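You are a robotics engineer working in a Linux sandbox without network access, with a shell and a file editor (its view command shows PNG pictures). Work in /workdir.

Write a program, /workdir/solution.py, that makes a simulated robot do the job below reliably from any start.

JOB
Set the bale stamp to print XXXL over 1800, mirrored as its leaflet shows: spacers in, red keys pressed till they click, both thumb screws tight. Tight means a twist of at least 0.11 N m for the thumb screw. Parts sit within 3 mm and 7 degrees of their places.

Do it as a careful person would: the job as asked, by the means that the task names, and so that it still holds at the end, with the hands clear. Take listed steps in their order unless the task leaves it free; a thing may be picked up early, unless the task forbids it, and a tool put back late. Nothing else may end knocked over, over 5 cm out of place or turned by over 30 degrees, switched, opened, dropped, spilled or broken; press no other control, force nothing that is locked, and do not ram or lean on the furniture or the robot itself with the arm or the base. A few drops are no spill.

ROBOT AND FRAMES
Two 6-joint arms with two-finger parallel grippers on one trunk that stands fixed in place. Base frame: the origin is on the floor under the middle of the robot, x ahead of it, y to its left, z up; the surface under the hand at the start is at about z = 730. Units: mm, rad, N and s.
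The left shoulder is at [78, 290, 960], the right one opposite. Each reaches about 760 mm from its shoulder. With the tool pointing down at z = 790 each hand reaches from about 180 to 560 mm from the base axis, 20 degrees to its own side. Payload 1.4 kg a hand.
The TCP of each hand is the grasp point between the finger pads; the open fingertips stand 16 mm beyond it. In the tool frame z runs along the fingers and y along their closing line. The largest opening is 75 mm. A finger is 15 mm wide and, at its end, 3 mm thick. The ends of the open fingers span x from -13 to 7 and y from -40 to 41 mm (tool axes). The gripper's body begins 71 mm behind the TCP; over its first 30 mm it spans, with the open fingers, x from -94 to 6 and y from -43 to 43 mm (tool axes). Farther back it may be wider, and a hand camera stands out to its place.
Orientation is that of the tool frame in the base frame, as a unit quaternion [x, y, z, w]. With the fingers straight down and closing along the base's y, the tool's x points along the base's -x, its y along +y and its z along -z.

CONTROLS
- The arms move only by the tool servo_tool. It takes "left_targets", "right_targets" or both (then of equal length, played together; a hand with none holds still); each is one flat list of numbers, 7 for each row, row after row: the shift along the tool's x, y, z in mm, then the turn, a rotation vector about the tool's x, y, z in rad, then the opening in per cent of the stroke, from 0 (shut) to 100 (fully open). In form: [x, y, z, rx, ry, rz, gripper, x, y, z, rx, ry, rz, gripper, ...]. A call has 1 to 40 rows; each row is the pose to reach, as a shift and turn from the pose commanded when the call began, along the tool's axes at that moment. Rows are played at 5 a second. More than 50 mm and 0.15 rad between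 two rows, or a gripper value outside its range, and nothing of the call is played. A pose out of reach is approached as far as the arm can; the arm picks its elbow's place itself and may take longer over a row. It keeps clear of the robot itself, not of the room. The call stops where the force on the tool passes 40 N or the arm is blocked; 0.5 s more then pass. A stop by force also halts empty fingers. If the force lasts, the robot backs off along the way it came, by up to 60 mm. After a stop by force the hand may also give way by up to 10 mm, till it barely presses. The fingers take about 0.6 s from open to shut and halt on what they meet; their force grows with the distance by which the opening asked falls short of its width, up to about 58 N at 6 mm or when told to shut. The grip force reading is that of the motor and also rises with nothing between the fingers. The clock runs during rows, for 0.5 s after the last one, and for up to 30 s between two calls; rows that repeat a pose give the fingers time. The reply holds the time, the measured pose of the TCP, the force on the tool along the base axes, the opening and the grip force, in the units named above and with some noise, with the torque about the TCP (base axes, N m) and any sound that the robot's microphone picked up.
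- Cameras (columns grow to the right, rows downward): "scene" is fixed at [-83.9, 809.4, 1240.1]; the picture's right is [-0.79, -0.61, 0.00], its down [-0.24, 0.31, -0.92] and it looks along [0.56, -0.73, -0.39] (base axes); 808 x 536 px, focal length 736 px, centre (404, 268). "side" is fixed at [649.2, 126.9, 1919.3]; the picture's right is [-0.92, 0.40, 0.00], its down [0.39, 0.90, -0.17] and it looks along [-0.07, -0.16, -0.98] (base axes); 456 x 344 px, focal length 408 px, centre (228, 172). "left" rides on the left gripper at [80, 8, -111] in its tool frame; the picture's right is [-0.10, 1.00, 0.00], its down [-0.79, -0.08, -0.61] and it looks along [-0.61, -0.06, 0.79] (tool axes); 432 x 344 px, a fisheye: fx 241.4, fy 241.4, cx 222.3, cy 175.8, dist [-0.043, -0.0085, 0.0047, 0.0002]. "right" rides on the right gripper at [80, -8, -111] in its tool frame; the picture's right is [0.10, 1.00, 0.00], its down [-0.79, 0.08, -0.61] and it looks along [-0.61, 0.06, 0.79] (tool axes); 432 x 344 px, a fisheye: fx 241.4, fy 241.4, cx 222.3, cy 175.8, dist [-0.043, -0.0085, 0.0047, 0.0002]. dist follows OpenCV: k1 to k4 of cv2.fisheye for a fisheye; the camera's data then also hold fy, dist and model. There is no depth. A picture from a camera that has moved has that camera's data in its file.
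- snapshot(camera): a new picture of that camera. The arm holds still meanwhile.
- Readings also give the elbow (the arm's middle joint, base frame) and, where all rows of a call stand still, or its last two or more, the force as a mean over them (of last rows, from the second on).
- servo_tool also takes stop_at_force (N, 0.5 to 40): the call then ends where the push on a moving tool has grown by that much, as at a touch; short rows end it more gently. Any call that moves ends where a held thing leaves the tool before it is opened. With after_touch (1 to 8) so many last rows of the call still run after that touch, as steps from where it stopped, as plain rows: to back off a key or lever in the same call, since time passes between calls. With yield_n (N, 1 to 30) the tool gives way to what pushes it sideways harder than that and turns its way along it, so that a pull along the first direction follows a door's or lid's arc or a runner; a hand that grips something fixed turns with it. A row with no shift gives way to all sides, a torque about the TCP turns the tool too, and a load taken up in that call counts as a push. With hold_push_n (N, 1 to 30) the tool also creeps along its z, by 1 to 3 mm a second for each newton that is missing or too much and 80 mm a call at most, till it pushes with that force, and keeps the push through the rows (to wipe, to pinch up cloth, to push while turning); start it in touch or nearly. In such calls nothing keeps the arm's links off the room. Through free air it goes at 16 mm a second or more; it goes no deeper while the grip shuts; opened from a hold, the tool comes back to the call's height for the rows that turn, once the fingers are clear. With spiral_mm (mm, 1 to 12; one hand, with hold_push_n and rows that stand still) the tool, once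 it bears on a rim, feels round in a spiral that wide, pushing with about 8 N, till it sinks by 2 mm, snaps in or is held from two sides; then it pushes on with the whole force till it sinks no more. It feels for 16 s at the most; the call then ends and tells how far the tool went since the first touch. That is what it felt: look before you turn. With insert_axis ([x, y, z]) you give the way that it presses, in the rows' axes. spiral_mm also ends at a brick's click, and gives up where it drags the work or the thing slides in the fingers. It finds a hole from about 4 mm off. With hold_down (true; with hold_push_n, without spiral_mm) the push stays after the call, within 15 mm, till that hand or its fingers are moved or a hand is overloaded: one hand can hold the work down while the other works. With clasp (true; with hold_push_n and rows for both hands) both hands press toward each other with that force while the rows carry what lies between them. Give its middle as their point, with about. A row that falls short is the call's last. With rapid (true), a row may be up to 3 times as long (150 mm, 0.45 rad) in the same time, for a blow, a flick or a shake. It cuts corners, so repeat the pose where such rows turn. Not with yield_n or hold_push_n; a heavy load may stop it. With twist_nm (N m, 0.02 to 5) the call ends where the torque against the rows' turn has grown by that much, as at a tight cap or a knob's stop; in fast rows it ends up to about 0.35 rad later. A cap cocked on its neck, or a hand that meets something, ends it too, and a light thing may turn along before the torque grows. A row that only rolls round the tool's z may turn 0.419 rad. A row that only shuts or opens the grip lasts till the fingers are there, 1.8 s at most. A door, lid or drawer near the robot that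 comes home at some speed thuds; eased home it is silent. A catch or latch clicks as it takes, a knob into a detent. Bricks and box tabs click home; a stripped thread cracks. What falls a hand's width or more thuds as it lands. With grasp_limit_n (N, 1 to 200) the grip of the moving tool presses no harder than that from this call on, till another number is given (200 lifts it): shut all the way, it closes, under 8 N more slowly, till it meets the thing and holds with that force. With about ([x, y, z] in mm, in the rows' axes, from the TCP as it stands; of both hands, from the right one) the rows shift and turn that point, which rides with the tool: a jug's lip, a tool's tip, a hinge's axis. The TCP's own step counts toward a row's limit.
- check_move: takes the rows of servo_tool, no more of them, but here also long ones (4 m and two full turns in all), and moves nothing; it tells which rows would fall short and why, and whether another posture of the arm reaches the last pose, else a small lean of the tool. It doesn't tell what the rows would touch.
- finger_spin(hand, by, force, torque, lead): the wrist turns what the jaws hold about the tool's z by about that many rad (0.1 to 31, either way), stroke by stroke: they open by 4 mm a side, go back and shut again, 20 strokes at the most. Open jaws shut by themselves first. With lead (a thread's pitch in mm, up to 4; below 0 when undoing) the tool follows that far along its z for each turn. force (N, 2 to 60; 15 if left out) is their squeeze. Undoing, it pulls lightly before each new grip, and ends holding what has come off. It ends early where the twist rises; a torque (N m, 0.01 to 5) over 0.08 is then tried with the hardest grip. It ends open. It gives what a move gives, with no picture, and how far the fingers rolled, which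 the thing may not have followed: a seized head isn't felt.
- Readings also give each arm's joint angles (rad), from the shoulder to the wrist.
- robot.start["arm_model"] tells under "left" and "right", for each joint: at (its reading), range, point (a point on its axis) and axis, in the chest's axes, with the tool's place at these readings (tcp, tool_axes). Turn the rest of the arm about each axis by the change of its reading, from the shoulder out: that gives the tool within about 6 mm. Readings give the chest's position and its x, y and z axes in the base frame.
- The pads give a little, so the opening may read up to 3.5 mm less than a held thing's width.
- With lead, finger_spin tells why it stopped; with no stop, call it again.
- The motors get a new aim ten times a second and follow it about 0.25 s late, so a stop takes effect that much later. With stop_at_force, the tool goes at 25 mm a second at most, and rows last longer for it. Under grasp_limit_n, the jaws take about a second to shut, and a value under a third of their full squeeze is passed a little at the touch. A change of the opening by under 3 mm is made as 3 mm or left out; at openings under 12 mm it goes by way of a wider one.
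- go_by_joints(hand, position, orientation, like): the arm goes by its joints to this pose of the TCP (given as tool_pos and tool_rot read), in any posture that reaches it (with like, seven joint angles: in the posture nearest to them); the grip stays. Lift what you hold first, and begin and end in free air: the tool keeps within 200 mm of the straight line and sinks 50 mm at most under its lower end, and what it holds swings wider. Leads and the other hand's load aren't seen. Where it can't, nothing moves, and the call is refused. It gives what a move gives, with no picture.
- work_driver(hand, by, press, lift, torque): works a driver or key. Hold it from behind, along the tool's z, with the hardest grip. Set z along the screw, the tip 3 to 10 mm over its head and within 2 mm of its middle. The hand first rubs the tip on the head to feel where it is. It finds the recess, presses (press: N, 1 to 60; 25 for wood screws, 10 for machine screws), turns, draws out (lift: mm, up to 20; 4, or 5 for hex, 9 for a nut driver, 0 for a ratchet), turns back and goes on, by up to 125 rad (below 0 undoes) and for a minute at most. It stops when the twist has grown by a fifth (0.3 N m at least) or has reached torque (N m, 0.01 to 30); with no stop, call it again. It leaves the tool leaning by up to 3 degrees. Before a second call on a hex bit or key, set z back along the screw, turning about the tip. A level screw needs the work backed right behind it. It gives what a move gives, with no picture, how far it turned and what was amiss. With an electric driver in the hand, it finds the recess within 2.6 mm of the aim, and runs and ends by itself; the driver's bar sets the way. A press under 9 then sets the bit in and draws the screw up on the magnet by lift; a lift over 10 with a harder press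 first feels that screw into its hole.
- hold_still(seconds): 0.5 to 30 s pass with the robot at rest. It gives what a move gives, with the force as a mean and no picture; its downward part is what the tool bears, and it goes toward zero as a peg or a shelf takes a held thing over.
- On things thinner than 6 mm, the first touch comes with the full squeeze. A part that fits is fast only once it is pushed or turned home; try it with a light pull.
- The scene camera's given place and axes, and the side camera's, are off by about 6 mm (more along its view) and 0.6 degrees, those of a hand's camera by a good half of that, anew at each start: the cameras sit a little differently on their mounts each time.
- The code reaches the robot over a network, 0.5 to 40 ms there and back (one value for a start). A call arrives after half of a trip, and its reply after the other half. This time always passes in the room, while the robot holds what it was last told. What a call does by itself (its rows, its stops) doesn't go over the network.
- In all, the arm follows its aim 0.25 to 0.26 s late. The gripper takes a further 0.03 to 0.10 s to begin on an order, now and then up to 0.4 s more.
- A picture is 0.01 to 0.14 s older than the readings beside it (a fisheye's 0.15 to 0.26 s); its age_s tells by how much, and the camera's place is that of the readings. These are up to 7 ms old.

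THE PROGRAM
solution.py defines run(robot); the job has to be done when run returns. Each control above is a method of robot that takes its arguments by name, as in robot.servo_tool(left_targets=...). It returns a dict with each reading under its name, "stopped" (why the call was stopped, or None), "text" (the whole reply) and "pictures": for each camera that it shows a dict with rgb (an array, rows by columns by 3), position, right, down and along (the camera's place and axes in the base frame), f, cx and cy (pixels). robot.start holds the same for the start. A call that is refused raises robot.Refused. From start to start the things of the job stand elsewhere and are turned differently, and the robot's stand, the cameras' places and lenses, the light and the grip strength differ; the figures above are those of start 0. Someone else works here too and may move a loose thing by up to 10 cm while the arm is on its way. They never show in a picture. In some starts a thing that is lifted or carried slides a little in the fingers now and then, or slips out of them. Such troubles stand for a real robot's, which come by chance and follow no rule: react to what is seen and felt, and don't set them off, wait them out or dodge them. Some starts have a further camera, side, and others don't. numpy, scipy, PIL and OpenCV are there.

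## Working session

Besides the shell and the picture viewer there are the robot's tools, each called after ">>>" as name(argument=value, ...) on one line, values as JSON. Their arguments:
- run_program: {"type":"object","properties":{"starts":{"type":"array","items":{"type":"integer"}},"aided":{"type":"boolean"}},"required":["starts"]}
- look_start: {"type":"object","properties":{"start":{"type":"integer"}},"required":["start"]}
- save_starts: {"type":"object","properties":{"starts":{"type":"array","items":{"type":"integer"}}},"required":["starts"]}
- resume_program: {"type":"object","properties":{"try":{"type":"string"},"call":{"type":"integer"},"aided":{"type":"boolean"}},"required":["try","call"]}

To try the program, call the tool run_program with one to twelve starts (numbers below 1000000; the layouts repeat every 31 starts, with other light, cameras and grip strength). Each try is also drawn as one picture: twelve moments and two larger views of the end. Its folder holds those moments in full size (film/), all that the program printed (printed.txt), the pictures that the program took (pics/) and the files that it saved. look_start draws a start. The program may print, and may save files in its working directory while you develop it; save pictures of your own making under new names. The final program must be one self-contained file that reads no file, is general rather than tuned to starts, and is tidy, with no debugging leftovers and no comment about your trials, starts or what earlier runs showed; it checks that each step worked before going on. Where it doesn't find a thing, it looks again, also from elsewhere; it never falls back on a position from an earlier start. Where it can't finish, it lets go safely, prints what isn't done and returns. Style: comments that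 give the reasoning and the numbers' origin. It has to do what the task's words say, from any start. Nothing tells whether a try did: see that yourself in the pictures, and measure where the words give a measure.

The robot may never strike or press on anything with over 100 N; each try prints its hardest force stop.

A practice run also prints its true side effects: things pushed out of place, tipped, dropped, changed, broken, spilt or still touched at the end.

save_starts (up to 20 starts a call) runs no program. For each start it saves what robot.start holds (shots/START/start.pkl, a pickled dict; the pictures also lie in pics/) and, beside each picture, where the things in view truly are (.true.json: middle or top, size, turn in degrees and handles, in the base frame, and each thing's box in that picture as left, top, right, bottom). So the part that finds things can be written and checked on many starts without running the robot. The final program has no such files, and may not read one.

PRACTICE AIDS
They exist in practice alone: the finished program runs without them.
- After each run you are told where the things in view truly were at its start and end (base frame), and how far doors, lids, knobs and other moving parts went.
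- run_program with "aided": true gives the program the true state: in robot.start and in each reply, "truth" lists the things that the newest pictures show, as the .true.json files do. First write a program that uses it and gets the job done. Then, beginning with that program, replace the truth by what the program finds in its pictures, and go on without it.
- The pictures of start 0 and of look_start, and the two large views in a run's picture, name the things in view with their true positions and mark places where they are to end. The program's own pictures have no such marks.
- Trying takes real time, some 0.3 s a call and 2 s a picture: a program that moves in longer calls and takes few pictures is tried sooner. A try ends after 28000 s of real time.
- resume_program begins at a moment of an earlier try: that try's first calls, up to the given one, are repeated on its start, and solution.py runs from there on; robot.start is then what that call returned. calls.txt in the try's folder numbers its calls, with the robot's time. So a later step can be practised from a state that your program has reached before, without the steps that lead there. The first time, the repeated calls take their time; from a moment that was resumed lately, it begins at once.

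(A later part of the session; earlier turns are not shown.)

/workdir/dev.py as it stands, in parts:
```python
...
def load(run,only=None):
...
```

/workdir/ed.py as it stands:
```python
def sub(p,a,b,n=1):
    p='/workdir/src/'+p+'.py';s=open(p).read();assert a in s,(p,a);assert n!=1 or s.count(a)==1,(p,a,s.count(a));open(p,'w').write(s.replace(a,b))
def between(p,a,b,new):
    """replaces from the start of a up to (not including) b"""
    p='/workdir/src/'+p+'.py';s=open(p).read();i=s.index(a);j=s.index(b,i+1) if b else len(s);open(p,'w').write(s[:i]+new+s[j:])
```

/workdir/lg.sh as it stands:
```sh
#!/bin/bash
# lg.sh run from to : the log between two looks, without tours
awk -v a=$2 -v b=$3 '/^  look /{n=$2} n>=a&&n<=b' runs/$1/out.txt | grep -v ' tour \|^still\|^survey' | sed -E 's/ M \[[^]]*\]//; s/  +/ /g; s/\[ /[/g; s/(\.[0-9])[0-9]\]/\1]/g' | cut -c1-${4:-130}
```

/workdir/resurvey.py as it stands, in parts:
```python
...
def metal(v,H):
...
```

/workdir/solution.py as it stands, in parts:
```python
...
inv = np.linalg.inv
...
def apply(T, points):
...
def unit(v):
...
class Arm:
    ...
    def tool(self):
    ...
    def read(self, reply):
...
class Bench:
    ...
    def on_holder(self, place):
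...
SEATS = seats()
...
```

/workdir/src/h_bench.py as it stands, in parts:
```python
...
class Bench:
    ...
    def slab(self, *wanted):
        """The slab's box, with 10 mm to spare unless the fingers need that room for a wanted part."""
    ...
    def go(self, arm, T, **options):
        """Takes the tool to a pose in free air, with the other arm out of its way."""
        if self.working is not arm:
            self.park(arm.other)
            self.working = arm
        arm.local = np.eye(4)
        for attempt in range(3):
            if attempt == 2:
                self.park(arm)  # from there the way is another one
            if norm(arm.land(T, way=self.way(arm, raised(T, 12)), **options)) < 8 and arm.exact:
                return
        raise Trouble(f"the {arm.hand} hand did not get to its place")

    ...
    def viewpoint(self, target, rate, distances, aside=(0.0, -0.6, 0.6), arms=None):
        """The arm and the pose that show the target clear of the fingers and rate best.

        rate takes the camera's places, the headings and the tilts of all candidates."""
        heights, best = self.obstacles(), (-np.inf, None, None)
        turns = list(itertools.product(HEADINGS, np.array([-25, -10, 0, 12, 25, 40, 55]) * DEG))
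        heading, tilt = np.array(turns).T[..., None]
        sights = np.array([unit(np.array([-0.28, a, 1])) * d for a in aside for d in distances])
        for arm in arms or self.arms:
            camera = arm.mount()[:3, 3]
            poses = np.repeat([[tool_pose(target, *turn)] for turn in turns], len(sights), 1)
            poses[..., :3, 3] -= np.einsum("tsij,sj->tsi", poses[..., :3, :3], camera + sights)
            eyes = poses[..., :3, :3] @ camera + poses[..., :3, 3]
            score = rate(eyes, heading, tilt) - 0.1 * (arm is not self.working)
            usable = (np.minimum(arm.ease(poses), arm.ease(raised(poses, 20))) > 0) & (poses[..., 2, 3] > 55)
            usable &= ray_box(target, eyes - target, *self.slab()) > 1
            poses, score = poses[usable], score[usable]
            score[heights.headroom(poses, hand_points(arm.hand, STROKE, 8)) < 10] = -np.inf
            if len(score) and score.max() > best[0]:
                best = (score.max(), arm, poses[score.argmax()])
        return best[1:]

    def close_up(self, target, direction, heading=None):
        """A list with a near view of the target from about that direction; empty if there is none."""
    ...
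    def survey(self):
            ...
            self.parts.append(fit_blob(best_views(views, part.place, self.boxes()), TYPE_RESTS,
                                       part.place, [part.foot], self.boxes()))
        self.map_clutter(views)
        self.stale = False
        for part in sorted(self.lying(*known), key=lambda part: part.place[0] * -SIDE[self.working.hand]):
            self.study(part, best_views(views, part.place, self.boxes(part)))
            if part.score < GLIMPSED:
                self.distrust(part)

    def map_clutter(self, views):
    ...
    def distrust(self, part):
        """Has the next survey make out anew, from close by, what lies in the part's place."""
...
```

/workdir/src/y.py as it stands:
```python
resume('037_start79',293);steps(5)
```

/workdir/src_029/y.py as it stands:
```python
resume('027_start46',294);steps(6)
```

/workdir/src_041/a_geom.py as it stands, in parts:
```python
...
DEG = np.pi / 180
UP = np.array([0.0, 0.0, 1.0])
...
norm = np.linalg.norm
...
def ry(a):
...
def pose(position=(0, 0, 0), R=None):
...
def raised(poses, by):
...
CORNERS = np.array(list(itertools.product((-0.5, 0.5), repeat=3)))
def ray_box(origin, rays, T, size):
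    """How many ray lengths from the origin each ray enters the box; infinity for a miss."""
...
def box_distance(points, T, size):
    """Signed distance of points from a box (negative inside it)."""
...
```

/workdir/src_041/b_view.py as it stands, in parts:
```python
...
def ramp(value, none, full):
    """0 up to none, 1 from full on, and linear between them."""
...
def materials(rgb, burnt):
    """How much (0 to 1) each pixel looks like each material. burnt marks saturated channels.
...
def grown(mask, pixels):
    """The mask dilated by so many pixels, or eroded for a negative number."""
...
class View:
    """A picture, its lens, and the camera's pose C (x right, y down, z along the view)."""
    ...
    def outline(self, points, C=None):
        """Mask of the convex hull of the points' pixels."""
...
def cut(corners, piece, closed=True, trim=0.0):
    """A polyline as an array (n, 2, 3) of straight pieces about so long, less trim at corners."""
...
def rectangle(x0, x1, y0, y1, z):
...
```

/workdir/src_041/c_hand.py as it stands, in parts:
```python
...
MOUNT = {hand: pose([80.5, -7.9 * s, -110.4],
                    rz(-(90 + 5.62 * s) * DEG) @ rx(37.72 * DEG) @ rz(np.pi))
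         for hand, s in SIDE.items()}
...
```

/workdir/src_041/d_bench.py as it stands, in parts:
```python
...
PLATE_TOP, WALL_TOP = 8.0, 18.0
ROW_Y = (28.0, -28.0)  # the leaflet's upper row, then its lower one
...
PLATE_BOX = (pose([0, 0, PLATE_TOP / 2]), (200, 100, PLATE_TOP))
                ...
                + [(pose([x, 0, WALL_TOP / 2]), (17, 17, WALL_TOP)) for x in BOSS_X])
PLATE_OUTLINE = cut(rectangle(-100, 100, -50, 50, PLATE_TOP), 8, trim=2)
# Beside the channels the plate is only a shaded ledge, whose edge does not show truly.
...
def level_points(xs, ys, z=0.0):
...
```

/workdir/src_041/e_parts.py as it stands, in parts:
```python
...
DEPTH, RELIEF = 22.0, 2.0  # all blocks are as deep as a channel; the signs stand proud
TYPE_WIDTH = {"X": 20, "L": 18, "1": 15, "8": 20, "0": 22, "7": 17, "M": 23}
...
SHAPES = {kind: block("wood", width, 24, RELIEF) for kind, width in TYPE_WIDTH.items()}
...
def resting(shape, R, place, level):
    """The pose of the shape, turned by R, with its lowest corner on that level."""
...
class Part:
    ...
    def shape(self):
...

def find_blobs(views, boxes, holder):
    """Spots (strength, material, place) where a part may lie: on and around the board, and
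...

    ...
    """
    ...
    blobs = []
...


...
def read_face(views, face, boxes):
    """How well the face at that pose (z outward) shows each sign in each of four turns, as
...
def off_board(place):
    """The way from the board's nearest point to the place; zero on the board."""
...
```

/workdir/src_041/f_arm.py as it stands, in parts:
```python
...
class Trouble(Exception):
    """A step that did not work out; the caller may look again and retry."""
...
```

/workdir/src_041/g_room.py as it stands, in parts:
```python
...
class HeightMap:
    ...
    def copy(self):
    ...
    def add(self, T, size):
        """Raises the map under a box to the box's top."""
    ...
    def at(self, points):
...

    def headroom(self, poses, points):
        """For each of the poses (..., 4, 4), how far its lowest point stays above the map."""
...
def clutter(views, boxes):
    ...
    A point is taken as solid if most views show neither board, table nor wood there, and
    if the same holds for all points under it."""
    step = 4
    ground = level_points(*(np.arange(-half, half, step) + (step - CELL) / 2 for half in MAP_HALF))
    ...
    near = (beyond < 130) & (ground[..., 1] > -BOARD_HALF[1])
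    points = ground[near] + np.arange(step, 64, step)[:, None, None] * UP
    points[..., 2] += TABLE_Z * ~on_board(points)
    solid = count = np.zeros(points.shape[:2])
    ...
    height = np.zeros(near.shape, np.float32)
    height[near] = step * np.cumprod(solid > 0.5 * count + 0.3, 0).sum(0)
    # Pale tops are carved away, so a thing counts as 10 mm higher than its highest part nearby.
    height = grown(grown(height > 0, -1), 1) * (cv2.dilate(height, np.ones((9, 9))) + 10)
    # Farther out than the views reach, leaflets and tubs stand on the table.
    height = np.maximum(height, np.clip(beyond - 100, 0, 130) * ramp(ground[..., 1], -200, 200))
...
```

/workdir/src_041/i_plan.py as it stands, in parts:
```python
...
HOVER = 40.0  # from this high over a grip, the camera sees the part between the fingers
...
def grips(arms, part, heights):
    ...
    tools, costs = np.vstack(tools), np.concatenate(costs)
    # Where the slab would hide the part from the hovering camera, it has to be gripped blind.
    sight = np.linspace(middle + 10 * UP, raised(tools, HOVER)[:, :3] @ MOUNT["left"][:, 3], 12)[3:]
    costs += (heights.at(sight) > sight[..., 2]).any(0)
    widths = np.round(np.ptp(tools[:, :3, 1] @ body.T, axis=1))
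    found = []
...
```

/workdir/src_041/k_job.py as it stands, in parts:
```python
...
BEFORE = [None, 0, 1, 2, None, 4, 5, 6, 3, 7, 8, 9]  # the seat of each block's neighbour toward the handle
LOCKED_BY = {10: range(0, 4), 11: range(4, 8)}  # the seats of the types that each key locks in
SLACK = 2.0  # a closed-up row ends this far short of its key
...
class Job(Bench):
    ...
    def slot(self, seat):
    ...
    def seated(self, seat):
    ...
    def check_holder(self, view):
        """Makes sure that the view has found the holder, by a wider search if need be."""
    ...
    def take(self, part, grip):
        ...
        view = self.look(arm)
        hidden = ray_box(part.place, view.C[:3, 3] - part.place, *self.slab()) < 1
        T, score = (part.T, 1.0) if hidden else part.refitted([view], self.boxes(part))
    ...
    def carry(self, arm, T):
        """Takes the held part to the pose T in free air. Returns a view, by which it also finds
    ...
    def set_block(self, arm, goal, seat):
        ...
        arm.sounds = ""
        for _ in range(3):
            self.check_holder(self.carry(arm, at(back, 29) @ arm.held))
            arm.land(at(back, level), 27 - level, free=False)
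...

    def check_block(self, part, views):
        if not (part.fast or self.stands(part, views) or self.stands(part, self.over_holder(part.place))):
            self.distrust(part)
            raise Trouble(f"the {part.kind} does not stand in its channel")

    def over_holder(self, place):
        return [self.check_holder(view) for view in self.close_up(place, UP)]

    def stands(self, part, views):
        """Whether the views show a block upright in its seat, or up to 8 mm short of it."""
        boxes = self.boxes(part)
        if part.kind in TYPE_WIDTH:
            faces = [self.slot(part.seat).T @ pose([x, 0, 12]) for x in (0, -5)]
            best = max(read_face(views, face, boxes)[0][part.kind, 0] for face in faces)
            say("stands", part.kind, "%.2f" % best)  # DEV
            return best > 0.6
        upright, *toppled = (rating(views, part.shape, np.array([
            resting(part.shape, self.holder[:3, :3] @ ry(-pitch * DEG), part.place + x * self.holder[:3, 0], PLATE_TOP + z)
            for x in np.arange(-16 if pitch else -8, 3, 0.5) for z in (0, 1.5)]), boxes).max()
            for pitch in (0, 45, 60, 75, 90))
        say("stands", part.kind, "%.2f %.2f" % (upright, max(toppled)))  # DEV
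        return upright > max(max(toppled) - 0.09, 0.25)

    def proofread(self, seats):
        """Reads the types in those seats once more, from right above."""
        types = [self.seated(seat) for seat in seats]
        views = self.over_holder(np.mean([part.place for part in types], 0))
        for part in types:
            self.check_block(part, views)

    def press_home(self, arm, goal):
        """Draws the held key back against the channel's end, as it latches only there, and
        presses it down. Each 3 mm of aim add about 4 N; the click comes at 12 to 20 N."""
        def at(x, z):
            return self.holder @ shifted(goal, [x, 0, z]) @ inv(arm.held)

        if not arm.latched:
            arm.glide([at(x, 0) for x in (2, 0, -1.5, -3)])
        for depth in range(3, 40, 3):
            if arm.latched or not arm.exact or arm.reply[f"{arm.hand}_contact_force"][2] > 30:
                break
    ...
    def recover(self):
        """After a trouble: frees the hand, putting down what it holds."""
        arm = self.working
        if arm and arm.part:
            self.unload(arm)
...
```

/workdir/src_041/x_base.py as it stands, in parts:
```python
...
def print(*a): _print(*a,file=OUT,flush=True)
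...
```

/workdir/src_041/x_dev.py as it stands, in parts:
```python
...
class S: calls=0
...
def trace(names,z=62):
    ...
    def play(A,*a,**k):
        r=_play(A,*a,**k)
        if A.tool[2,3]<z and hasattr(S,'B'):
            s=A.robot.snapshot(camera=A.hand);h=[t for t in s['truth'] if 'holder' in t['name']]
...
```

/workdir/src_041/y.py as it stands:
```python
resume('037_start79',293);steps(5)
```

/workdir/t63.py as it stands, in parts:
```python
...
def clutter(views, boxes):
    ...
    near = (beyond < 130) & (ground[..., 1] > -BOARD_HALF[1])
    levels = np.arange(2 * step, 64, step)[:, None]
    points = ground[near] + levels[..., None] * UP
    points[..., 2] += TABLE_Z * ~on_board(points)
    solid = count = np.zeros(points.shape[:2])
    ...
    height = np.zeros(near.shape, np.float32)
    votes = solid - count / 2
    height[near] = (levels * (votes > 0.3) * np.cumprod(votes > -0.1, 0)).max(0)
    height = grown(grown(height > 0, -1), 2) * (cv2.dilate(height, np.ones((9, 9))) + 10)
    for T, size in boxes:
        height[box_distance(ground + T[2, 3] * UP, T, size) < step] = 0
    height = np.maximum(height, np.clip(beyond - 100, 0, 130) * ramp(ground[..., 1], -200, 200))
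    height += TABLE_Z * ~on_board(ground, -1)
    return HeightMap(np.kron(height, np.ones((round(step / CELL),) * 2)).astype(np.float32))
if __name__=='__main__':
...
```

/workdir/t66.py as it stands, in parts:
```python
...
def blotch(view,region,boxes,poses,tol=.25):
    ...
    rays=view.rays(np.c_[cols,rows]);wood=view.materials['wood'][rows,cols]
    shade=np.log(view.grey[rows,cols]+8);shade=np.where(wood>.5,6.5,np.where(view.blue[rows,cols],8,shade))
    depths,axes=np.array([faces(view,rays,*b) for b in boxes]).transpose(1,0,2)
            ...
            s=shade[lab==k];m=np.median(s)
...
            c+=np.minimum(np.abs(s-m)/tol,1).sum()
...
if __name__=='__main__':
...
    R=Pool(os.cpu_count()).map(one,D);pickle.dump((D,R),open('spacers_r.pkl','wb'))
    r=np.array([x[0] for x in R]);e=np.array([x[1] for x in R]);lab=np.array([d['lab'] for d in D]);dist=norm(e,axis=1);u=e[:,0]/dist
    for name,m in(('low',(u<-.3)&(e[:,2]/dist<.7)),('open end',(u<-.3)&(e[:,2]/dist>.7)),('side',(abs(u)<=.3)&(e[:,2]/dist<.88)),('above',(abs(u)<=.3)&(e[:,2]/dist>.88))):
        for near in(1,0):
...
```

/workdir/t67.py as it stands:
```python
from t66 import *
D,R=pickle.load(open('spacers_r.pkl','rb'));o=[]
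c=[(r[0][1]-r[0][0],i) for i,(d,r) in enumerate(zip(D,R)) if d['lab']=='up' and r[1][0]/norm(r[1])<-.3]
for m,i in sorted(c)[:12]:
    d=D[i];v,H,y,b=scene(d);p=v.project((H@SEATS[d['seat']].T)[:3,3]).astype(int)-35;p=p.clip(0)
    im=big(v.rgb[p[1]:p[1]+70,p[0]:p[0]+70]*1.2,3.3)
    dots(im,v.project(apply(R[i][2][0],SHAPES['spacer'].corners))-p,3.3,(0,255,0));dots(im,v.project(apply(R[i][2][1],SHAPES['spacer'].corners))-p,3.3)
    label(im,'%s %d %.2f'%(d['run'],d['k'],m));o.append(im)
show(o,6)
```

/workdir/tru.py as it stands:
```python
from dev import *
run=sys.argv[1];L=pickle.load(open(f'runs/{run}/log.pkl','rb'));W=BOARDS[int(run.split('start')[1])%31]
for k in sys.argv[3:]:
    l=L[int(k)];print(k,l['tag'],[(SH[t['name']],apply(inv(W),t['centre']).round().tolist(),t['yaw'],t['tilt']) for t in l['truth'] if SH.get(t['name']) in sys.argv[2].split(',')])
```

View /workdir/v/a.png

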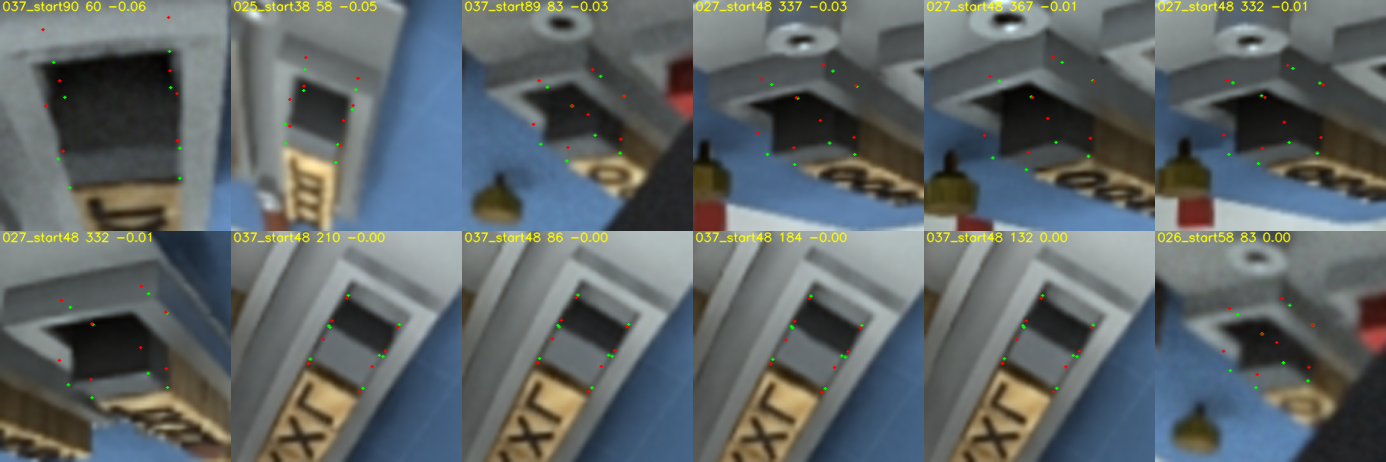

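```bash
cd /workdir && cmp solution.py sol_041.py && diff -rq src src_041; python - <<'E'
s=open('t66.py').read()
s=s.replace("shade=np.where(wood>.5,6.5,shade)","shade=np.where(wood>.5,6.5,np.where(view.blue[rows,cols],8,shade))")
s=s.replace("if k<3: m=min(m,np.log(130))","if k<3: m=np.clip(m,np.log(68 if abs(T[2,k])>.8 else 8),np.log(130))")
s=s.replace("D=[d for d in D if not d['l']['held']]","D=[d for i,d in enumerate(D) if not d['l']['held'] and (d['lab']!='missing' or i%3==0) and unit(apply(inv(d['l']['H']@SEATS[d['seat']].T),d['l']['C'][:3,3]))[0]<.3]")
s=s.replace("(('open end',u<-.3),('above',abs(u)<=.3),('row side',u>.3))","(('low',(u<-.3)&(e[:,2]/dist<.7)),('open end',(u<-.3)&(e[:,2]/dist>.7)),('side',(abs(u)<=.3)&(e[:,2]/dist<.88)),('above',(abs(u)<=.3)&(e[:,2]/dist>.88)))")
open('t66.py','w').write(s)
E
time python t66.py && python t67.py
```

```text
low 1 up 37 [0.05 0.07 0.12 0.2  0.28] [-0.01 -0.    0.02  0.05  0.05] [0.09 0.12 0.17 0.24 0.29]
low 1 lean 3 [0.   0.01 0.05 0.08 0.08] [-0.06 -0.06  0.    0.    0.  ] [0.01 0.02 0.08 0.11 0.12]
low 1 missing 15 [-0.14 -0.14 -0.08 -0.04 -0.03] [-0.14 -0.14 -0.1  -0.05 -0.04] [-0.58 -0.49 -0.25 -0.12 -0.05]
low 0 up 17 [0.03 0.03 0.1  0.19 0.2 ] [-0.01  0.    0.02  0.04  0.05] [0.11 0.13 0.16 0.22 0.26]
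low 0 lean 1 [-0.03 -0.03 -0.03 -0.03 -0.03] [-0.03 -0.03 -0.03 -0.03 -0.03] [0.21 0.21 0.21 0.21 0.21]
low 0 missing 12 [-0.16 -0.14 -0.08 -0.03 -0.02] [-0.13 -0.12 -0.08 -0.03 -0.02] [-0.49 -0.38 -0.21 -0.08 -0.04]
open end 1 up 49 [0.01 0.03 0.14 0.19 0.24] [-0.02 -0.01  0.02  0.07  0.08] [0.1  0.14 0.23 0.33 0.35]
open end 1 lying 1 [-0.07 -0.07 -0.07 -0.07 -0.07] [-0.06 -0.06 -0.06 -0.06 -0.06] [0.16 0.16 0.16 0.16 0.16]
open end 1 lean 1 [-0. -0. -0. -0. -0.] [0. 0. 0. 0. 0.] [0.15 0.15 0.15 0.15 0.15]
open end 1 missing 33 [-0.16 -0.11 -0.04 -0.    0.  ] [-0.21 -0.16 -0.08 -0.04 -0.03] [-0.31 -0.28 -0.12 -0.02 -0.01]
open end 0 up 79 [-0.    0.    0.1   0.17  0.18] [-0.    0.    0.02  0.06  0.06] [0.16 0.17 0.26 0.31 0.34]
open end 0 lying 4 [-0.09 -0.09 -0.09 -0.08 -0.08] [-0.09 -0.09 -0.07 -0.07 -0.07] [0.15 0.16 0.17 0.19 0.19]
open end 0 lean 9 [-0.08 -0.07 -0.04  0.07  0.09] [-0.08 -0.07 -0.03  0.    0.  ] [-0.04 -0.03  0.17  0.28  0.28]
open end 0 missing 12 [-0.11 -0.1  -0.05 -0.04 -0.03] [-0.13 -0.12 -0.07 -0.04 -0.03] [-0.17 -0.16 -0.06 -0.04 -0.04]
side 1 up 41 [0.01 0.05 0.07 0.11 0.13] [-0.04 -0.01  0.04  0.06  0.08] [0.09 0.11 0.2  0.31 0.33]
side 1 lean 4 [-0.02 -0.02 -0.02 -0.01 -0.01] [-0.07 -0.06 -0.04 -0.01 -0.01] [0.01 0.02 0.06 0.11 0.12]
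side 1 missing 14 [-0.02 -0.02  0.01  0.09  0.11] [-0.03 -0.03  0.01  0.03  0.04] [-0.26 -0.25 -0.07 -0.    0.02]
side 0 up 98 [0.01 0.02 0.06 0.09 0.1 ] [-0.02 -0.01  0.03  0.05  0.06] [0.08 0.1  0.19 0.32 0.33]
side 0 lean 14 [-0.07 -0.04 -0.01  0.06  0.07] [-0.12 -0.06 -0.01  0.04  0.04] [-0.02 -0.01  0.08  0.2   0.25]
side 0 missing 28 [-0.04 -0.04 -0.    0.07  0.1 ] [-0.06 -0.04 -0.    0.02  0.02] [-0.2  -0.12 -0.06  0.02  0.03]
above 1 up 176 [-0.03 -0.    0.04  0.08  0.13] [-0.14 -0.03  0.02  0.06  0.12] [-0.07  0.04  0.16  0.33  0.56]
above 1 lying 1 [0.01 0.01 0.01 0.01 0.01] [0. 0. 0. 0. 0.] [0.17 0.17 0.17 0.17 0.17]
above 1 lean 20 [-0.08 -0.05 -0.01  0.03  0.04] [-0.12 -0.11 -0.03  0.02  0.02] [-0.03 -0.01  0.08  0.2   0.21]
above 1 missing 21 [-0.08 -0.03  0.02  0.05  0.06] [-0.14 -0.05  0.01  0.06  0.09] [-0.28 -0.27 -0.21  0.01  0.05]
above 0 up 66 [0.01 0.04 0.06 0.1  0.11] [-0.11 -0.02  0.04  0.09  0.1 ] [0.02 0.17 0.2  0.36 0.43]
above 0 lying 18 [-0.06 -0.06 -0.04 -0.02 -0.02] [-0.02 -0.02 -0.01 -0.   -0.  ] [0.08 0.08 0.09 0.1  0.1 ]
above 0 lean 5 [-0.08 -0.08 -0.07 -0.03 -0.03] [-0.14 -0.13 -0.07 -0.05 -0.05] [-0.01  0.01  0.06  0.16  0.18]
above 0 missing 18 [-0.04 -0.03 -0.01  0.01  0.01] [-0.03 -0.03 -0.02  0.02  0.03] [-0.24 -0.23  0.01  0.04  0.04]
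real	1m18.992s
user	2m26.921s
sys	0m3.817s
```

View /workdir/v/a.png

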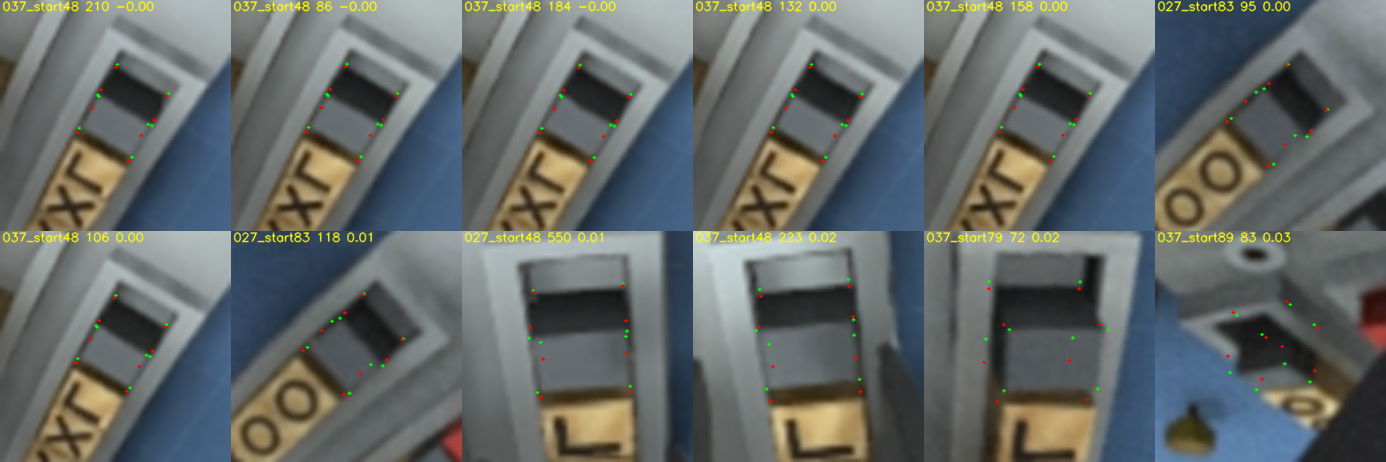

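```bash
cd /workdir && ./lg.sh 037_start48 219 226 140; grep '^survey' runs/037_start48/out.txt | sed -n '2,3p;8,9p' | cut -c1-330; python tru.py 037_start48 spacer 221 222 223 224 225
```

```text
 look 221 l visit [-0.82 -0.15 -0.1] 0.58 0.68 [27.82 29.08 -1.2] STALE
 look 222 r visit [-0.63 1.1 -0.0] 0.62 0.75 [27.42 29.39 -1.3] STALE
step at call 575
transfer spacer [-16.88 56.63 16. ] [1. -0.06 0. ] left 4.21 False tilt 0 [0. 125. 8.] [-0.97 0.26 0. ]
 look 223 l take [0.74 -0.1 0.1] 0.83 0.73 [27.53 29.06 -1.4] 
refit [5.42 0.34 0. 0. -0. 0.0] 0.60
 shut l 1885.6 at [-17.15 58.74 36.4] F [-2.6, 0.5, 2.1] w 21.0
 look 224 l carry [-0.68 0.09 0.7] 0.69 0.75 [27.72 29.11 -1.3] 
in hand [3.25 0.05 0.3]
 down l 1898.9 at [6.92 124.1 28.8] F [-2.0, 0.7, 1.7] w 21.0
 look 225 l release [-0.69 -0.15 -0.1] 0.78 0.73 [27.73 29.03 -1.3] 
put [-3.66 1.41 0. 0. 0. -0.0] 0.50
step at call 588
transfer spacer [-4.83 127.68 8. ] [-0.95 0.31 -0. ] left 1.67 False tilt -36 [-35. 125. 11.0] [0.07 0. 1. ]
 look 226 l take [-1.2 0.61 0.1 ] 0.72 0.78 [27.83 29.23 -1.3] 
refit [1.31 -0.69 0. -0. -0. 0.0] 0.47
 shut l 1915.6 at [-11.51 129.63 21.3] F [-0.4, 0.0, 1.0] w 20.8
survey M(-65,-50)0.74 7(-127,-115)0.73 screw(49,-84)0.77 screw(126,177)0.76 stand(245,101)0.77 stand(245,20)0.77 key(90,-179)0.67 key^(177,-194)0.70 seated [0, 1, 2, 3, 4, 5, 6, 7, 8]
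survey M(-65,-50)0.74 7(-127,-115)0.73 screw(49,-84)0.77 screw(126,177)0.76 stand(245,101)0.77 stand(245,20)0.77 key(90,-179)0.67 key^(177,-194)0.70 seated [0, 1, 2, 3, 4, 5, 6, 7, 8]
survey M(-65,-50)0.74 7(-127,-115)0.73 screw(49,-84)0.77 screw(126,177)0.76 stand(245,101)0.77 stand(245,20)0.77 key^(179,-195)0.59 seated [0, 1, 2, 3, 4, 5, 6, 7, 8, 9, 10]
survey M(-65,-50)0.74 7(-127,-115)0.73 screw(49,-84)0.77 screw(126,177)0.76 stand(245,101)0.77 stand(245,20)0.77 key^(178,-193)0.72 seated [0, 1, 2, 3, 4, 5, 6, 7, 8, 9, 10]
221 visit [('spacer', [-78.0, -233.0, -683.0], -98.0, 90), ('spacer', [-6.0, 58.0, 18.0], 88.0, 0)]
222 visit [('spacer', [-78.0, -233.0, -683.0], -98.0, 90), ('spacer', [-6.0, 58.0, 18.0], 88.0, 0)]
223 take [('spacer', [-78.0, -233.0, -683.0], -98.0, 90), ('spacer', [-6.0, 58.0, 18.0], 88.0, 0)]
224 carry [('spacer', [-78.0, -233.0, -683.0], -98.0, 90), ('spacer', [-4.0, 127.0, 42.0], -106.0, 0)]
225 release [('spacer', [-78.0, -233.0, -683.0], -98.0, 90), ('spacer', [-1.0, 126.0, 10.0], -106.0, 0)]
```

```bash
cd /workdir && grep -n -A4 '^def off_board' src/*.py | cut -d- -f3- ; python - <<'E'
from ed import *
sub('d_bench','''PLATE_OUTLINE = cut(rectangle(-100''','''CHANNEL_WALLS = [wall for y in ROW_Y for side in (-1, 1) for wall in (
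    (pose([0, y + side * 15.65, WALL_TOP / 2]), (122.6, 8.7, WALL_TOP)),
    (pose([side * 58.15, y, WALL_TOP / 2]), (6.3, 22.6, WALL_TOP)))]
PLATE_OUTLINE = cut(rectangle(-100''')
sub('e_parts','''def find_blobs(views''','''def mottling(view, region, boxes, spacers):
    """The share of the region's pixels that are off the shade of the face that they show, with a
    spacer among the boxes at each of the poses. With the right one, each face is evenly shaded.

    This serves in the holder, where shaded metal is so like slate that edges alone mislead."""
    rows, columns = np.nonzero(view.outline(region) & view.free)
    eye, rays = view.C[:3, 3], view.rays(np.c_[columns, rows])
    # Wood and board each count as one shade, far from those of slate and metal.
    shade = np.select([view.materials["wood"] > 0.5, view.blue], [7, 8], np.log(view.grey + 8))[rows, columns]

    def faces(T, size):
        """How far off each ray meets the box, and the axis of the face there."""
        depth = ray_box(eye, rays, T, size)
        return depth, np.abs(apply(inv(T), eye + np.minimum(depth, 999)[:, None] * rays) / size).argmax(1)

    depths, axes = map(np.array, zip(*(faces(*box) for box in boxes)))
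    behind = 3 + 3 * depths.argmin(0) + axes[depths.argmin(0), np.arange(len(rays))]
    misses = np.zeros(len(spacers))
    for k, T in enumerate(spacers):
        depth, axis = faces(T, SHAPES["spacer"].size)
        shown = np.where(depth < depths.min(0), axis, behind)
        for face in np.unique(shown):
            usual = np.median(shade[shown == face])
            if face < 3:  # slate is about as bright as the board on top, and darker at its sides
                usual = np.clip(usual, np.log(68) * (abs(T[2, face]) > 0.8), np.log(130))
            misses[k] += ramp(np.abs(shade[shown == face] - usual), 0, 0.25).sum()
    return misses / (len(rays) + 1)


def find_blobs(views''')
sub('g_room','''    def headroom(self''','''    def hides(self, place, eyes):
        """For each of the eyes (..., 3), whether the top of a part at that place is out of its sight."""
        sight = np.linspace(place + 10 * UP, eyes, 24)[2:]
        return (self.at(sight) > sight[..., 2]).any(0)

    def headroom(self''')
sub('g_room','''and
    if the same holds for all points under it."""''','''and
    if no point under it is seen to be empty; a part in front of those may hide them."""''')
sub('g_room','''    points = ground[near] + np.arange(step, 64, step)[:, None, None] * UP
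''','''    levels = np.arange(2 * step, 64, step)[:, None]
    points = ground[near] + levels[..., None] * UP
''')
between('g_room','    height[near] = step','    # Farther out','''    votes = solid - count / 2
    height[near] = (levels * (votes > 0.3) * np.cumprod(votes > -0.1, 0)).max(0)
    # Pale tops and rims are carved away, so a thing counts as 10 mm higher than its highest
    # part nearby, and as a step wider.
    height = grown(grown(height > 0, -1), 2) * (cv2.dilate(height, np.ones((9, 9))) + 10)
    for T, size in boxes:
        height[box_distance(ground + T[2, 3] * UP, T, size) < step] = 0
''')
between('i_plan','    # Where the slab would hide','    widths = np.round','''    # A part that is hidden from the hovering camera has to be gripped blind.
    costs += heights.hides(middle, raised(tools, HOVER)[:, :3] @ MOUNT["left"][:, 3])
''')
sub('k_job','''ray_box(part.place, view.C[:3, 3] - part.place, *self.slab()) < 1''','''self.fixed.copy().add(*self.slab()).hides(part.place, view.C[:3, 3])''')
sub('h_bench','''for arm in arms or self.arms:''','''for arm in arms or [arm for arm in self.arms if not arm.part]:''')
sub('h_bench','''                                       part.place, [part.foot], self.boxes()))
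        self.map_clutter(views)
''','''                                       part.place, [part.foot], self.boxes()))
        # The gap between a part and a thing beside the board shows only along the board's edge.
        for part, side in itertools.product(self.parts, (-1, 1)):
            away = off_board(part.place)
            if away.any() and self.fixed.at(part.place + level_points(*[np.arange(-44, 45, 4)] * 2)).max() > 10:
                views += self.close_up(part.place, UP + side * np.cross(UP, unit(away)))
        self.map_clutter(views)
''')
sub('k_job','''LOCKED_BY = {10: range(0, 4), 11: range(4, 8)}  # the seats of the types that each key locks in''',
 '''LOCKED_BY = {10: (0, 1, 2, 3, 8), 11: (4, 5, 6, 7, 9)}  # the seats that each key locks in''')
sub('k_job','''        for _ in range(3):
            self.check_holder(self.carry(arm, at(back, 29) @ arm.held))''','''        for attempt in range(3):
            if attempt and BEFORE[seat] is not None:
                self.check_block(self.seated(BEFORE[seat]), [])  # a try in vain may have upset it
            self.check_holder(self.carry(arm, at(back, 29) @ arm.held))''')
between('k_job','    def check_block(self','    def press_home','''    def check_block(self, part, views):
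        """Makes sure that a block stands in its seat, by a close-up if the views leave a doubt.
        A spacer's height shows best from the channel's open end."""
        if part.fast or self.stands(part, views, 0.035):
            return
        if not self.stands(part, self.over_holder(part.place, part.kind == "spacer"), 0):
            self.distrust(part)
            raise Trouble(f"the {part.kind} does not stand in its channel")

    def over_holder(self, place, slant=0):
        return [self.check_holder(view) for view in self.close_up(place, UP - slant * self.holder[:3, 0])]

    def stands(self, part, views, margin):
        """Whether a view shows the block upright in its seat, or up to 8 mm short of it."""
        evidence = self.sign_evidence if part.kind in TYPE_WIDTH else self.spacer_evidence
        say("stands", part.kind, np.array([evidence(part, view) for view in views]))  # DEV
        return any(evidence(part, view) > margin for view in views)

    def sign_evidence(self, part, view):
        """A type's own sign correlates by 0.8 or more; this is what it has over 0.6."""
        faces = [self.slot(part.seat).T @ pose([x, 0, 12]) for x in (0, -5)]
        return max(read_face([view], face, self.boxes(part))[0][part.kind, 0] for face in faces) - 0.6

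    def spacer_evidence(self, part, view):
        """By how much an upright spacer explains the view better than one that lies, leans or is
        missing. A leaning one has more ways to fit, and any spacer explains some shadow too."""
        boxes = [(self.holder @ T, size) for T, size in (PLATE_BOX, *CHANNEL_WALLS)]
        boxes += [(raised(other.T, -RELIEF), other.shape.size) for other in self.parts
                  if other.seat is not None and other.kind in TYPE_WIDTH]
        region = apply(self.slot(part.seat).T, CORNERS * [32, DEPTH, 21] - [6, 0, 0])

        def best(pitches, shifts, levels):
            return mottling(view, region, boxes, [
                resting(part.shape, self.holder[:3, :3] @ ry(pitch * DEG), part.place - shift * self.holder[:3, 0], level)
                for pitch in pitches for shift in shifts for level in levels]).min()

        upright = best([0], np.arange(-1.5, 9, 0.7), [PLATE_TOP])
        lying = best([90], np.arange(2, 13, 0.7), [PLATE_TOP])
        leaning = best([-30, -45, -60, -75], range(4, 15), [PLATE_TOP, PLATE_TOP + 1.5])
        missing = best([0], [0], [-100])
        return min(lying, leaning + 0.04, missing - 0.06) - upright

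    def proofread(self, seats):
        """Checks the blocks in those seats once more, from right above."""
        blocks = [self.seated(seat) for seat in seats]
        views = self.over_holder(np.mean([part.place for part in blocks], 0))
        for part in blocks:
            self.check_block(part, views)

''')
sub('k_job','''        arm = self.working
        if arm and arm.part:''','''        arm = next((arm for arm in self.arms if arm.part), self.working)
        if arm and arm.part:''')
E
cat > t68.py <<'E'
from dev import *
from multiprocessing import Pool
D=pickle.load(open('spacers.pkl','rb'))
def one(d):
    l=d['l'];v=View(l['pic']);v.C=l['C'];v.free=d['free'];B=object.__new__(Job);B.holder=l['H'];B.parts=[]
    for k,T,s in l['parts']: B.parts.append(Part(k,T,1));B.parts[-1].seat=s
    p=Part('spacer',B.slot(d['seat']).T,1);p.seat=d['seat']
    return B.spacer_evidence(p,v),*apply(inv(p.T),v.C[:3,3])
D=[d for i,d in enumerate(D) if not d['l']['held'] and (d['lab']!='missing' or i%2==0)]
R=np.array(Pool(2).map(one,D));r,e=R[:,0],R[:,1:];lab=np.array([d['lab'] for d in D]);dist=norm(e,axis=1);u=e[:,0]/dist;w=e[:,2]/dist
for name,m in(('low',(u<-.3)&(w<.8)),('open end',(u<-.3)&(w>.8)),('side',(abs(u)<=.3)&(w<.88)),('above',(abs(u)<=.3)&(w>.88)),('row',u>.3)):
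    for L in('up','lying','lean','missing'):
        s=m&(lab==L)
        if s.any(): print(name,L,s.sum(),np.percentile(r[s],(0,5,50,95,100)))
E
time python t68.py
```

```text
src/e_parts.py:369:def off_board(place):
    """The way from the board's nearest point to the place; zero on the board."""
    return np.r_[place[:2] - np.clip(place[:2], -BOARD_HALF, BOARD_HALF), 0]


low up 113 [0.01 0.03 0.09 0.14 0.16]
low lying 4 [-0.08 -0.08 -0.08 -0.07 -0.07]
low lean 9 [-0.05 -0.04  0.02  0.05  0.05]
low missing 67 [-0.57 -0.5  -0.22 -0.12 -0.1 ]
open end up 69 [0.04 0.05 0.09 0.17 0.19]
open end lying 1 [-0.05 -0.05 -0.05 -0.05 -0.05]
open end lean 5 [-0.1  -0.09 -0.09 -0.03 -0.03]
open end missing 49 [-0.37 -0.3  -0.14 -0.06 -0.04]
side up 139 [0.01 0.02 0.07 0.11 0.16]
side lean 18 [-0.1  -0.07 -0.02  0.07  0.07]
side missing 51 [-0.32 -0.29 -0.12 -0.06 -0.01]
above up 242 [-0.13 -0.02  0.07  0.11  0.15]
above lying 19 [-0.04 -0.04 -0.01  0.01  0.02]
above lean 25 [-0.09 -0.08 -0.04  0.03  0.06]
above missing 72 [-0.37 -0.34 -0.27 -0.02 -0.02]
row up 277 [-0.3  -0.1   0.01  0.07  0.09]
row lying 5 [-0.02 -0.02 -0.   -0.   -0.  ]
row lean 10 [-0.24 -0.2  -0.07 -0.01 -0.  ]
row missing 91 [-0.31 -0.27 -0.18 -0.05 -0.02]
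real	1m29.520s
user	2m36.755s
sys	0m14.402s
```

```bash
cd /workdir && python - <<'E'
from ed import *
sub('x_dev',"if A.tool[2,3]<z and hasattr(S,'B'):","if A.tool[2,3]<z and hasattr(S,'B') and A.part and A.part.kind=='key' and S.B.on_holder(A.tool[:3,3]):")
E
echo "trace(('spacer','key'))" > src/y.py; ./mk.sh src/x_dev.py src/y.py; python -m py_compile solution.py
```

```text
(no output)
```

>>> run_program(starts=[97,106,44,66], aided=true)

```text
start 97: the program ran to its end; ended at 1691 s after 677 calls; force stops 0; side effects: none; picture: runs/042_start97/film.png
truly, at the start (base frame, mm): letter x type middle [450.0, 322.0, 752.0], turned -51.0 degrees; letter x type middle [191.0, 372.0, 740.0], turned -17.0 degrees; letter x type middle [358.0, -32.0, 752.0], turned 132.0 degrees; letter l type middle [531.0, 136.0, 752.0], turned -66.0 degrees; spacer block middle [416.0, -254.0, 750.0], turned -139.0 degrees; figure one type middle [262.0, 222.0, 752.0], turned 86.0 degrees; figure eight type middle [196.0, 155.0, 741.0], turned -79.0 degrees; figure nought type middle [225.0, 79.0, 752.0], turned -138.0 degrees; figure nought type middle [324.0, 363.0, 752.0], turned 86.0 degrees; spacer block middle [282.0, -194.0, 750.0], turned 177.0 degrees; locking key middle [227.0, -128.0, 751.0], turned 82.0 degrees; locking key middle [363.0, -298.0, 741.0], turned -179.0 degrees; thumb screw middle [562.0, -122.0, 741.0], turned 8.0 degrees; thumb screw middle [290.0, 52.0, 751.0], turned -148.0 degrees; figure seven type middle [270.0, 176.0, 752.0], turned -85.0 degrees; letter m type middle [335.0, 114.0, 752.0], turned -95.0 degrees
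truly, at the end (base frame, mm): letter x type middle [465.0, 6.0, 760.0], turned -90.0 degrees; letter x type middle [465.0, 26.0, 760.0], turned -90.0 degrees; letter x type middle [465.0, -14.0, 760.0], turned 90.0 degrees; letter l type middle [465.0, 45.0, 760.0], turned -90.0 degrees; spacer block middle [465.0, 62.0, 758.0], turned -90.0 degrees; figure one type middle [410.0, -17.0, 760.0], turned -90.0 degrees; figure eight type middle [410.0, 1.0, 760.0], turned -90.0 degrees; figure nought type middle [410.0, 43.0, 760.0], turned 90.0 degrees; figure nought type middle [410.0, 21.0, 760.0], turned -90.0 degrees; spacer block middle [410.0, 61.0, 758.0], turned 90.0 degrees; locking key middle [465.0, 79.0, 759.0], turned 89.0 degrees; locking key middle [409.0, 79.0, 759.0], turned -90.0 degrees; thumb screw middle [438.0, -55.0, 760.0], turned 74.0 degrees; thumb screw middle [437.0, 117.0, 760.0], turned -138.0 degrees; thread reel middle [365.0, -330.0, 757.0], turned 90.0 degrees; small square tray middle [320.0, -440.0, 741.0], turned -90.0 degrees
132 The stamp is set, its keys have clicked and its screws are tight.
1675 128

start 106: the program ran to its end; ended at 2961 s after 921 calls; force stops 1, the hardest at 40 N; side effects: none; picture: runs/042_start106/film.png
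truly, at the start (base frame, mm): 
truly, at the end (base frame, mm): 
24 Looking again, as a part slipped out of the fingers.
72 Looking again, as a part slipped out of the fingers.
95 Looking again, as the spacer does not stand in its channel.
117 Looking again, as the spacer does not stand in its channel.
145 Looking again, as no loose spacer was found.
173 Looking again, as no loose spacer was found.
201 Looking again, as no loose spacer was found.
231 Looking again, as the spacer came down on something.
233 Looking again, as the spacer did not come to rest as it was put down.
254 Looking again, as the holder is not where it was.
273 Looking again, as the holder is not where it was.
292 Looking again, as the holder is not where it was.
309 Looking again, as a part slipped out of the fingers.
328 Looking again, as the holder is not where it was.
345 Looking again, as the spacer could not be gripped as it was seen.
345 Not done: spacer, key, screw, screw.
2423 460

start 44: the program ran to its end; ended at 1399 s after 578 calls; force stops 0; side effects: none; picture: runs/042_start44/film.png
truly, at the start (base frame, mm): 
truly, at the end (base frame, mm): letter x type middle [474.0, 126.0, 760.0], turned 86.0 degrees; letter x type middle [476.0, 146.0, 760.0], turned -94.0 degrees; letter x type middle [473.0, 106.0, 760.0], turned -94.0 degrees; letter l type middle [477.0, 165.0, 760.0], turned -94.0 degrees; spacer block middle [478.0, 182.0, 758.0], turned 86.0 degrees; figure one type middle [417.0, 107.0, 760.0], turned -94.0 degrees; figure eight type middle [418.0, 124.0, 760.0], turned 86.0 degrees; figure nought type middle [420.0, 144.0, 760.0], turned -94.0 degrees; figure nought type middle [421.0, 166.0, 760.0], turned -94.0 degrees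; spacer block middle [422.0, 184.0, 758.0], turned 86.0 degrees; locking key middle [480.0, 198.0, 759.0], turned -95.0 degrees; locking key middle [424.0, 202.0, 759.0], turned 85.0 degrees; thumb screw middle [442.0, 66.0, 760.0], turned 26.0 degrees; thumb screw middle [455.0, 238.0, 760.0], turned 175.0 degrees; small square tray middle [320.0, -340.0, 741.0], turned -90.0 degrees; thread reel middle [367.0, -242.0, 757.0], turned 86.0 degrees
85 Looking again, as the screw did not come to rest as it was put down.
116 The stamp is set, its keys have clicked and its screws are tight.
1416 107

start 66: the program ran to its end; ended at 1881 s after 745 calls; force stops 0; side effects: none; picture: runs/042_start66/film.png
truly, at the start (base frame, mm): letter x type middle [450.0, 322.0, 752.0], turned -51.0 degrees; letter x type middle [191.0, 372.0, 740.0], turned -17.0 degrees; letter x type middle [358.0, -32.0, 752.0], turned 132.0 degrees; letter l type middle [531.0, 136.0, 752.0], turned -66.0 degrees; spacer block middle [416.0, -254.0, 750.0], turned -139.0 degrees; figure one type middle [262.0, 222.0, 752.0], turned 86.0 degrees; figure eight type middle [196.0, 155.0, 741.0], turned -79.0 degrees; figure nought type middle [225.0, 79.0, 752.0], turned -138.0 degrees; figure nought type middle [324.0, 363.0, 752.0], turned 86.0 degrees; spacer block middle [282.0, -194.0, 750.0], turned 177.0 degrees; locking key middle [227.0, -128.0, 751.0], turned 82.0 degrees; locking key middle [363.0, -298.0, 741.0], turned -179.0 degrees; thumb screw middle [562.0, -122.0, 741.0], turned 8.0 degrees; thumb screw middle [290.0, 52.0, 751.0], turned -148.0 degrees; figure seven type middle [270.0, 176.0, 752.0], turned -85.0 degrees; letter m type middle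 [335.0, 114.0, 752.0], turned -95.0 degrees
truly, at the end (base frame, mm): letter x type middle [466.0, 9.0, 760.0], turned -93.0 degrees; letter x type middle [467.0, 29.0, 760.0], turned -93.0 degrees; letter x type middle [465.0, -12.0, 760.0], turned 87.0 degrees; letter l type middle [468.0, 48.0, 760.0], turned -93.0 degrees; spacer block middle [468.0, 65.0, 758.0], turned -93.0 degrees; figure one type middle [409.0, -12.0, 760.0], turned -93.0 degrees; figure eight type middle [409.0, 6.0, 760.0], turned -93.0 degrees; figure nought type middle [412.0, 48.0, 760.0], turned 87.0 degrees; figure nought type middle [410.0, 26.0, 760.0], turned -93.0 degrees; spacer block middle [413.0, 67.0, 758.0], turned 87.0 degrees; locking key middle [469.0, 80.0, 759.0], turned 87.0 degrees; locking key middle [413.0, 83.0, 759.0], turned -94.0 degrees; thumb screw middle [434.0, -52.0, 760.0], turned 20.0 degrees; thumb screw middle [443.0, 120.0, 760.0], turned 79.0 degrees; thread reel middle [365.0, -330.0, 757.0], turned 90.0 degrees; spare label bundle middle [285.0, -328.0, 742.0], turned -84.0 degrees
102 Looking again, as a screw did not go into its hole.
152 The stamp is set, its keys have clicked and its screws are tight.
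1837 161
```

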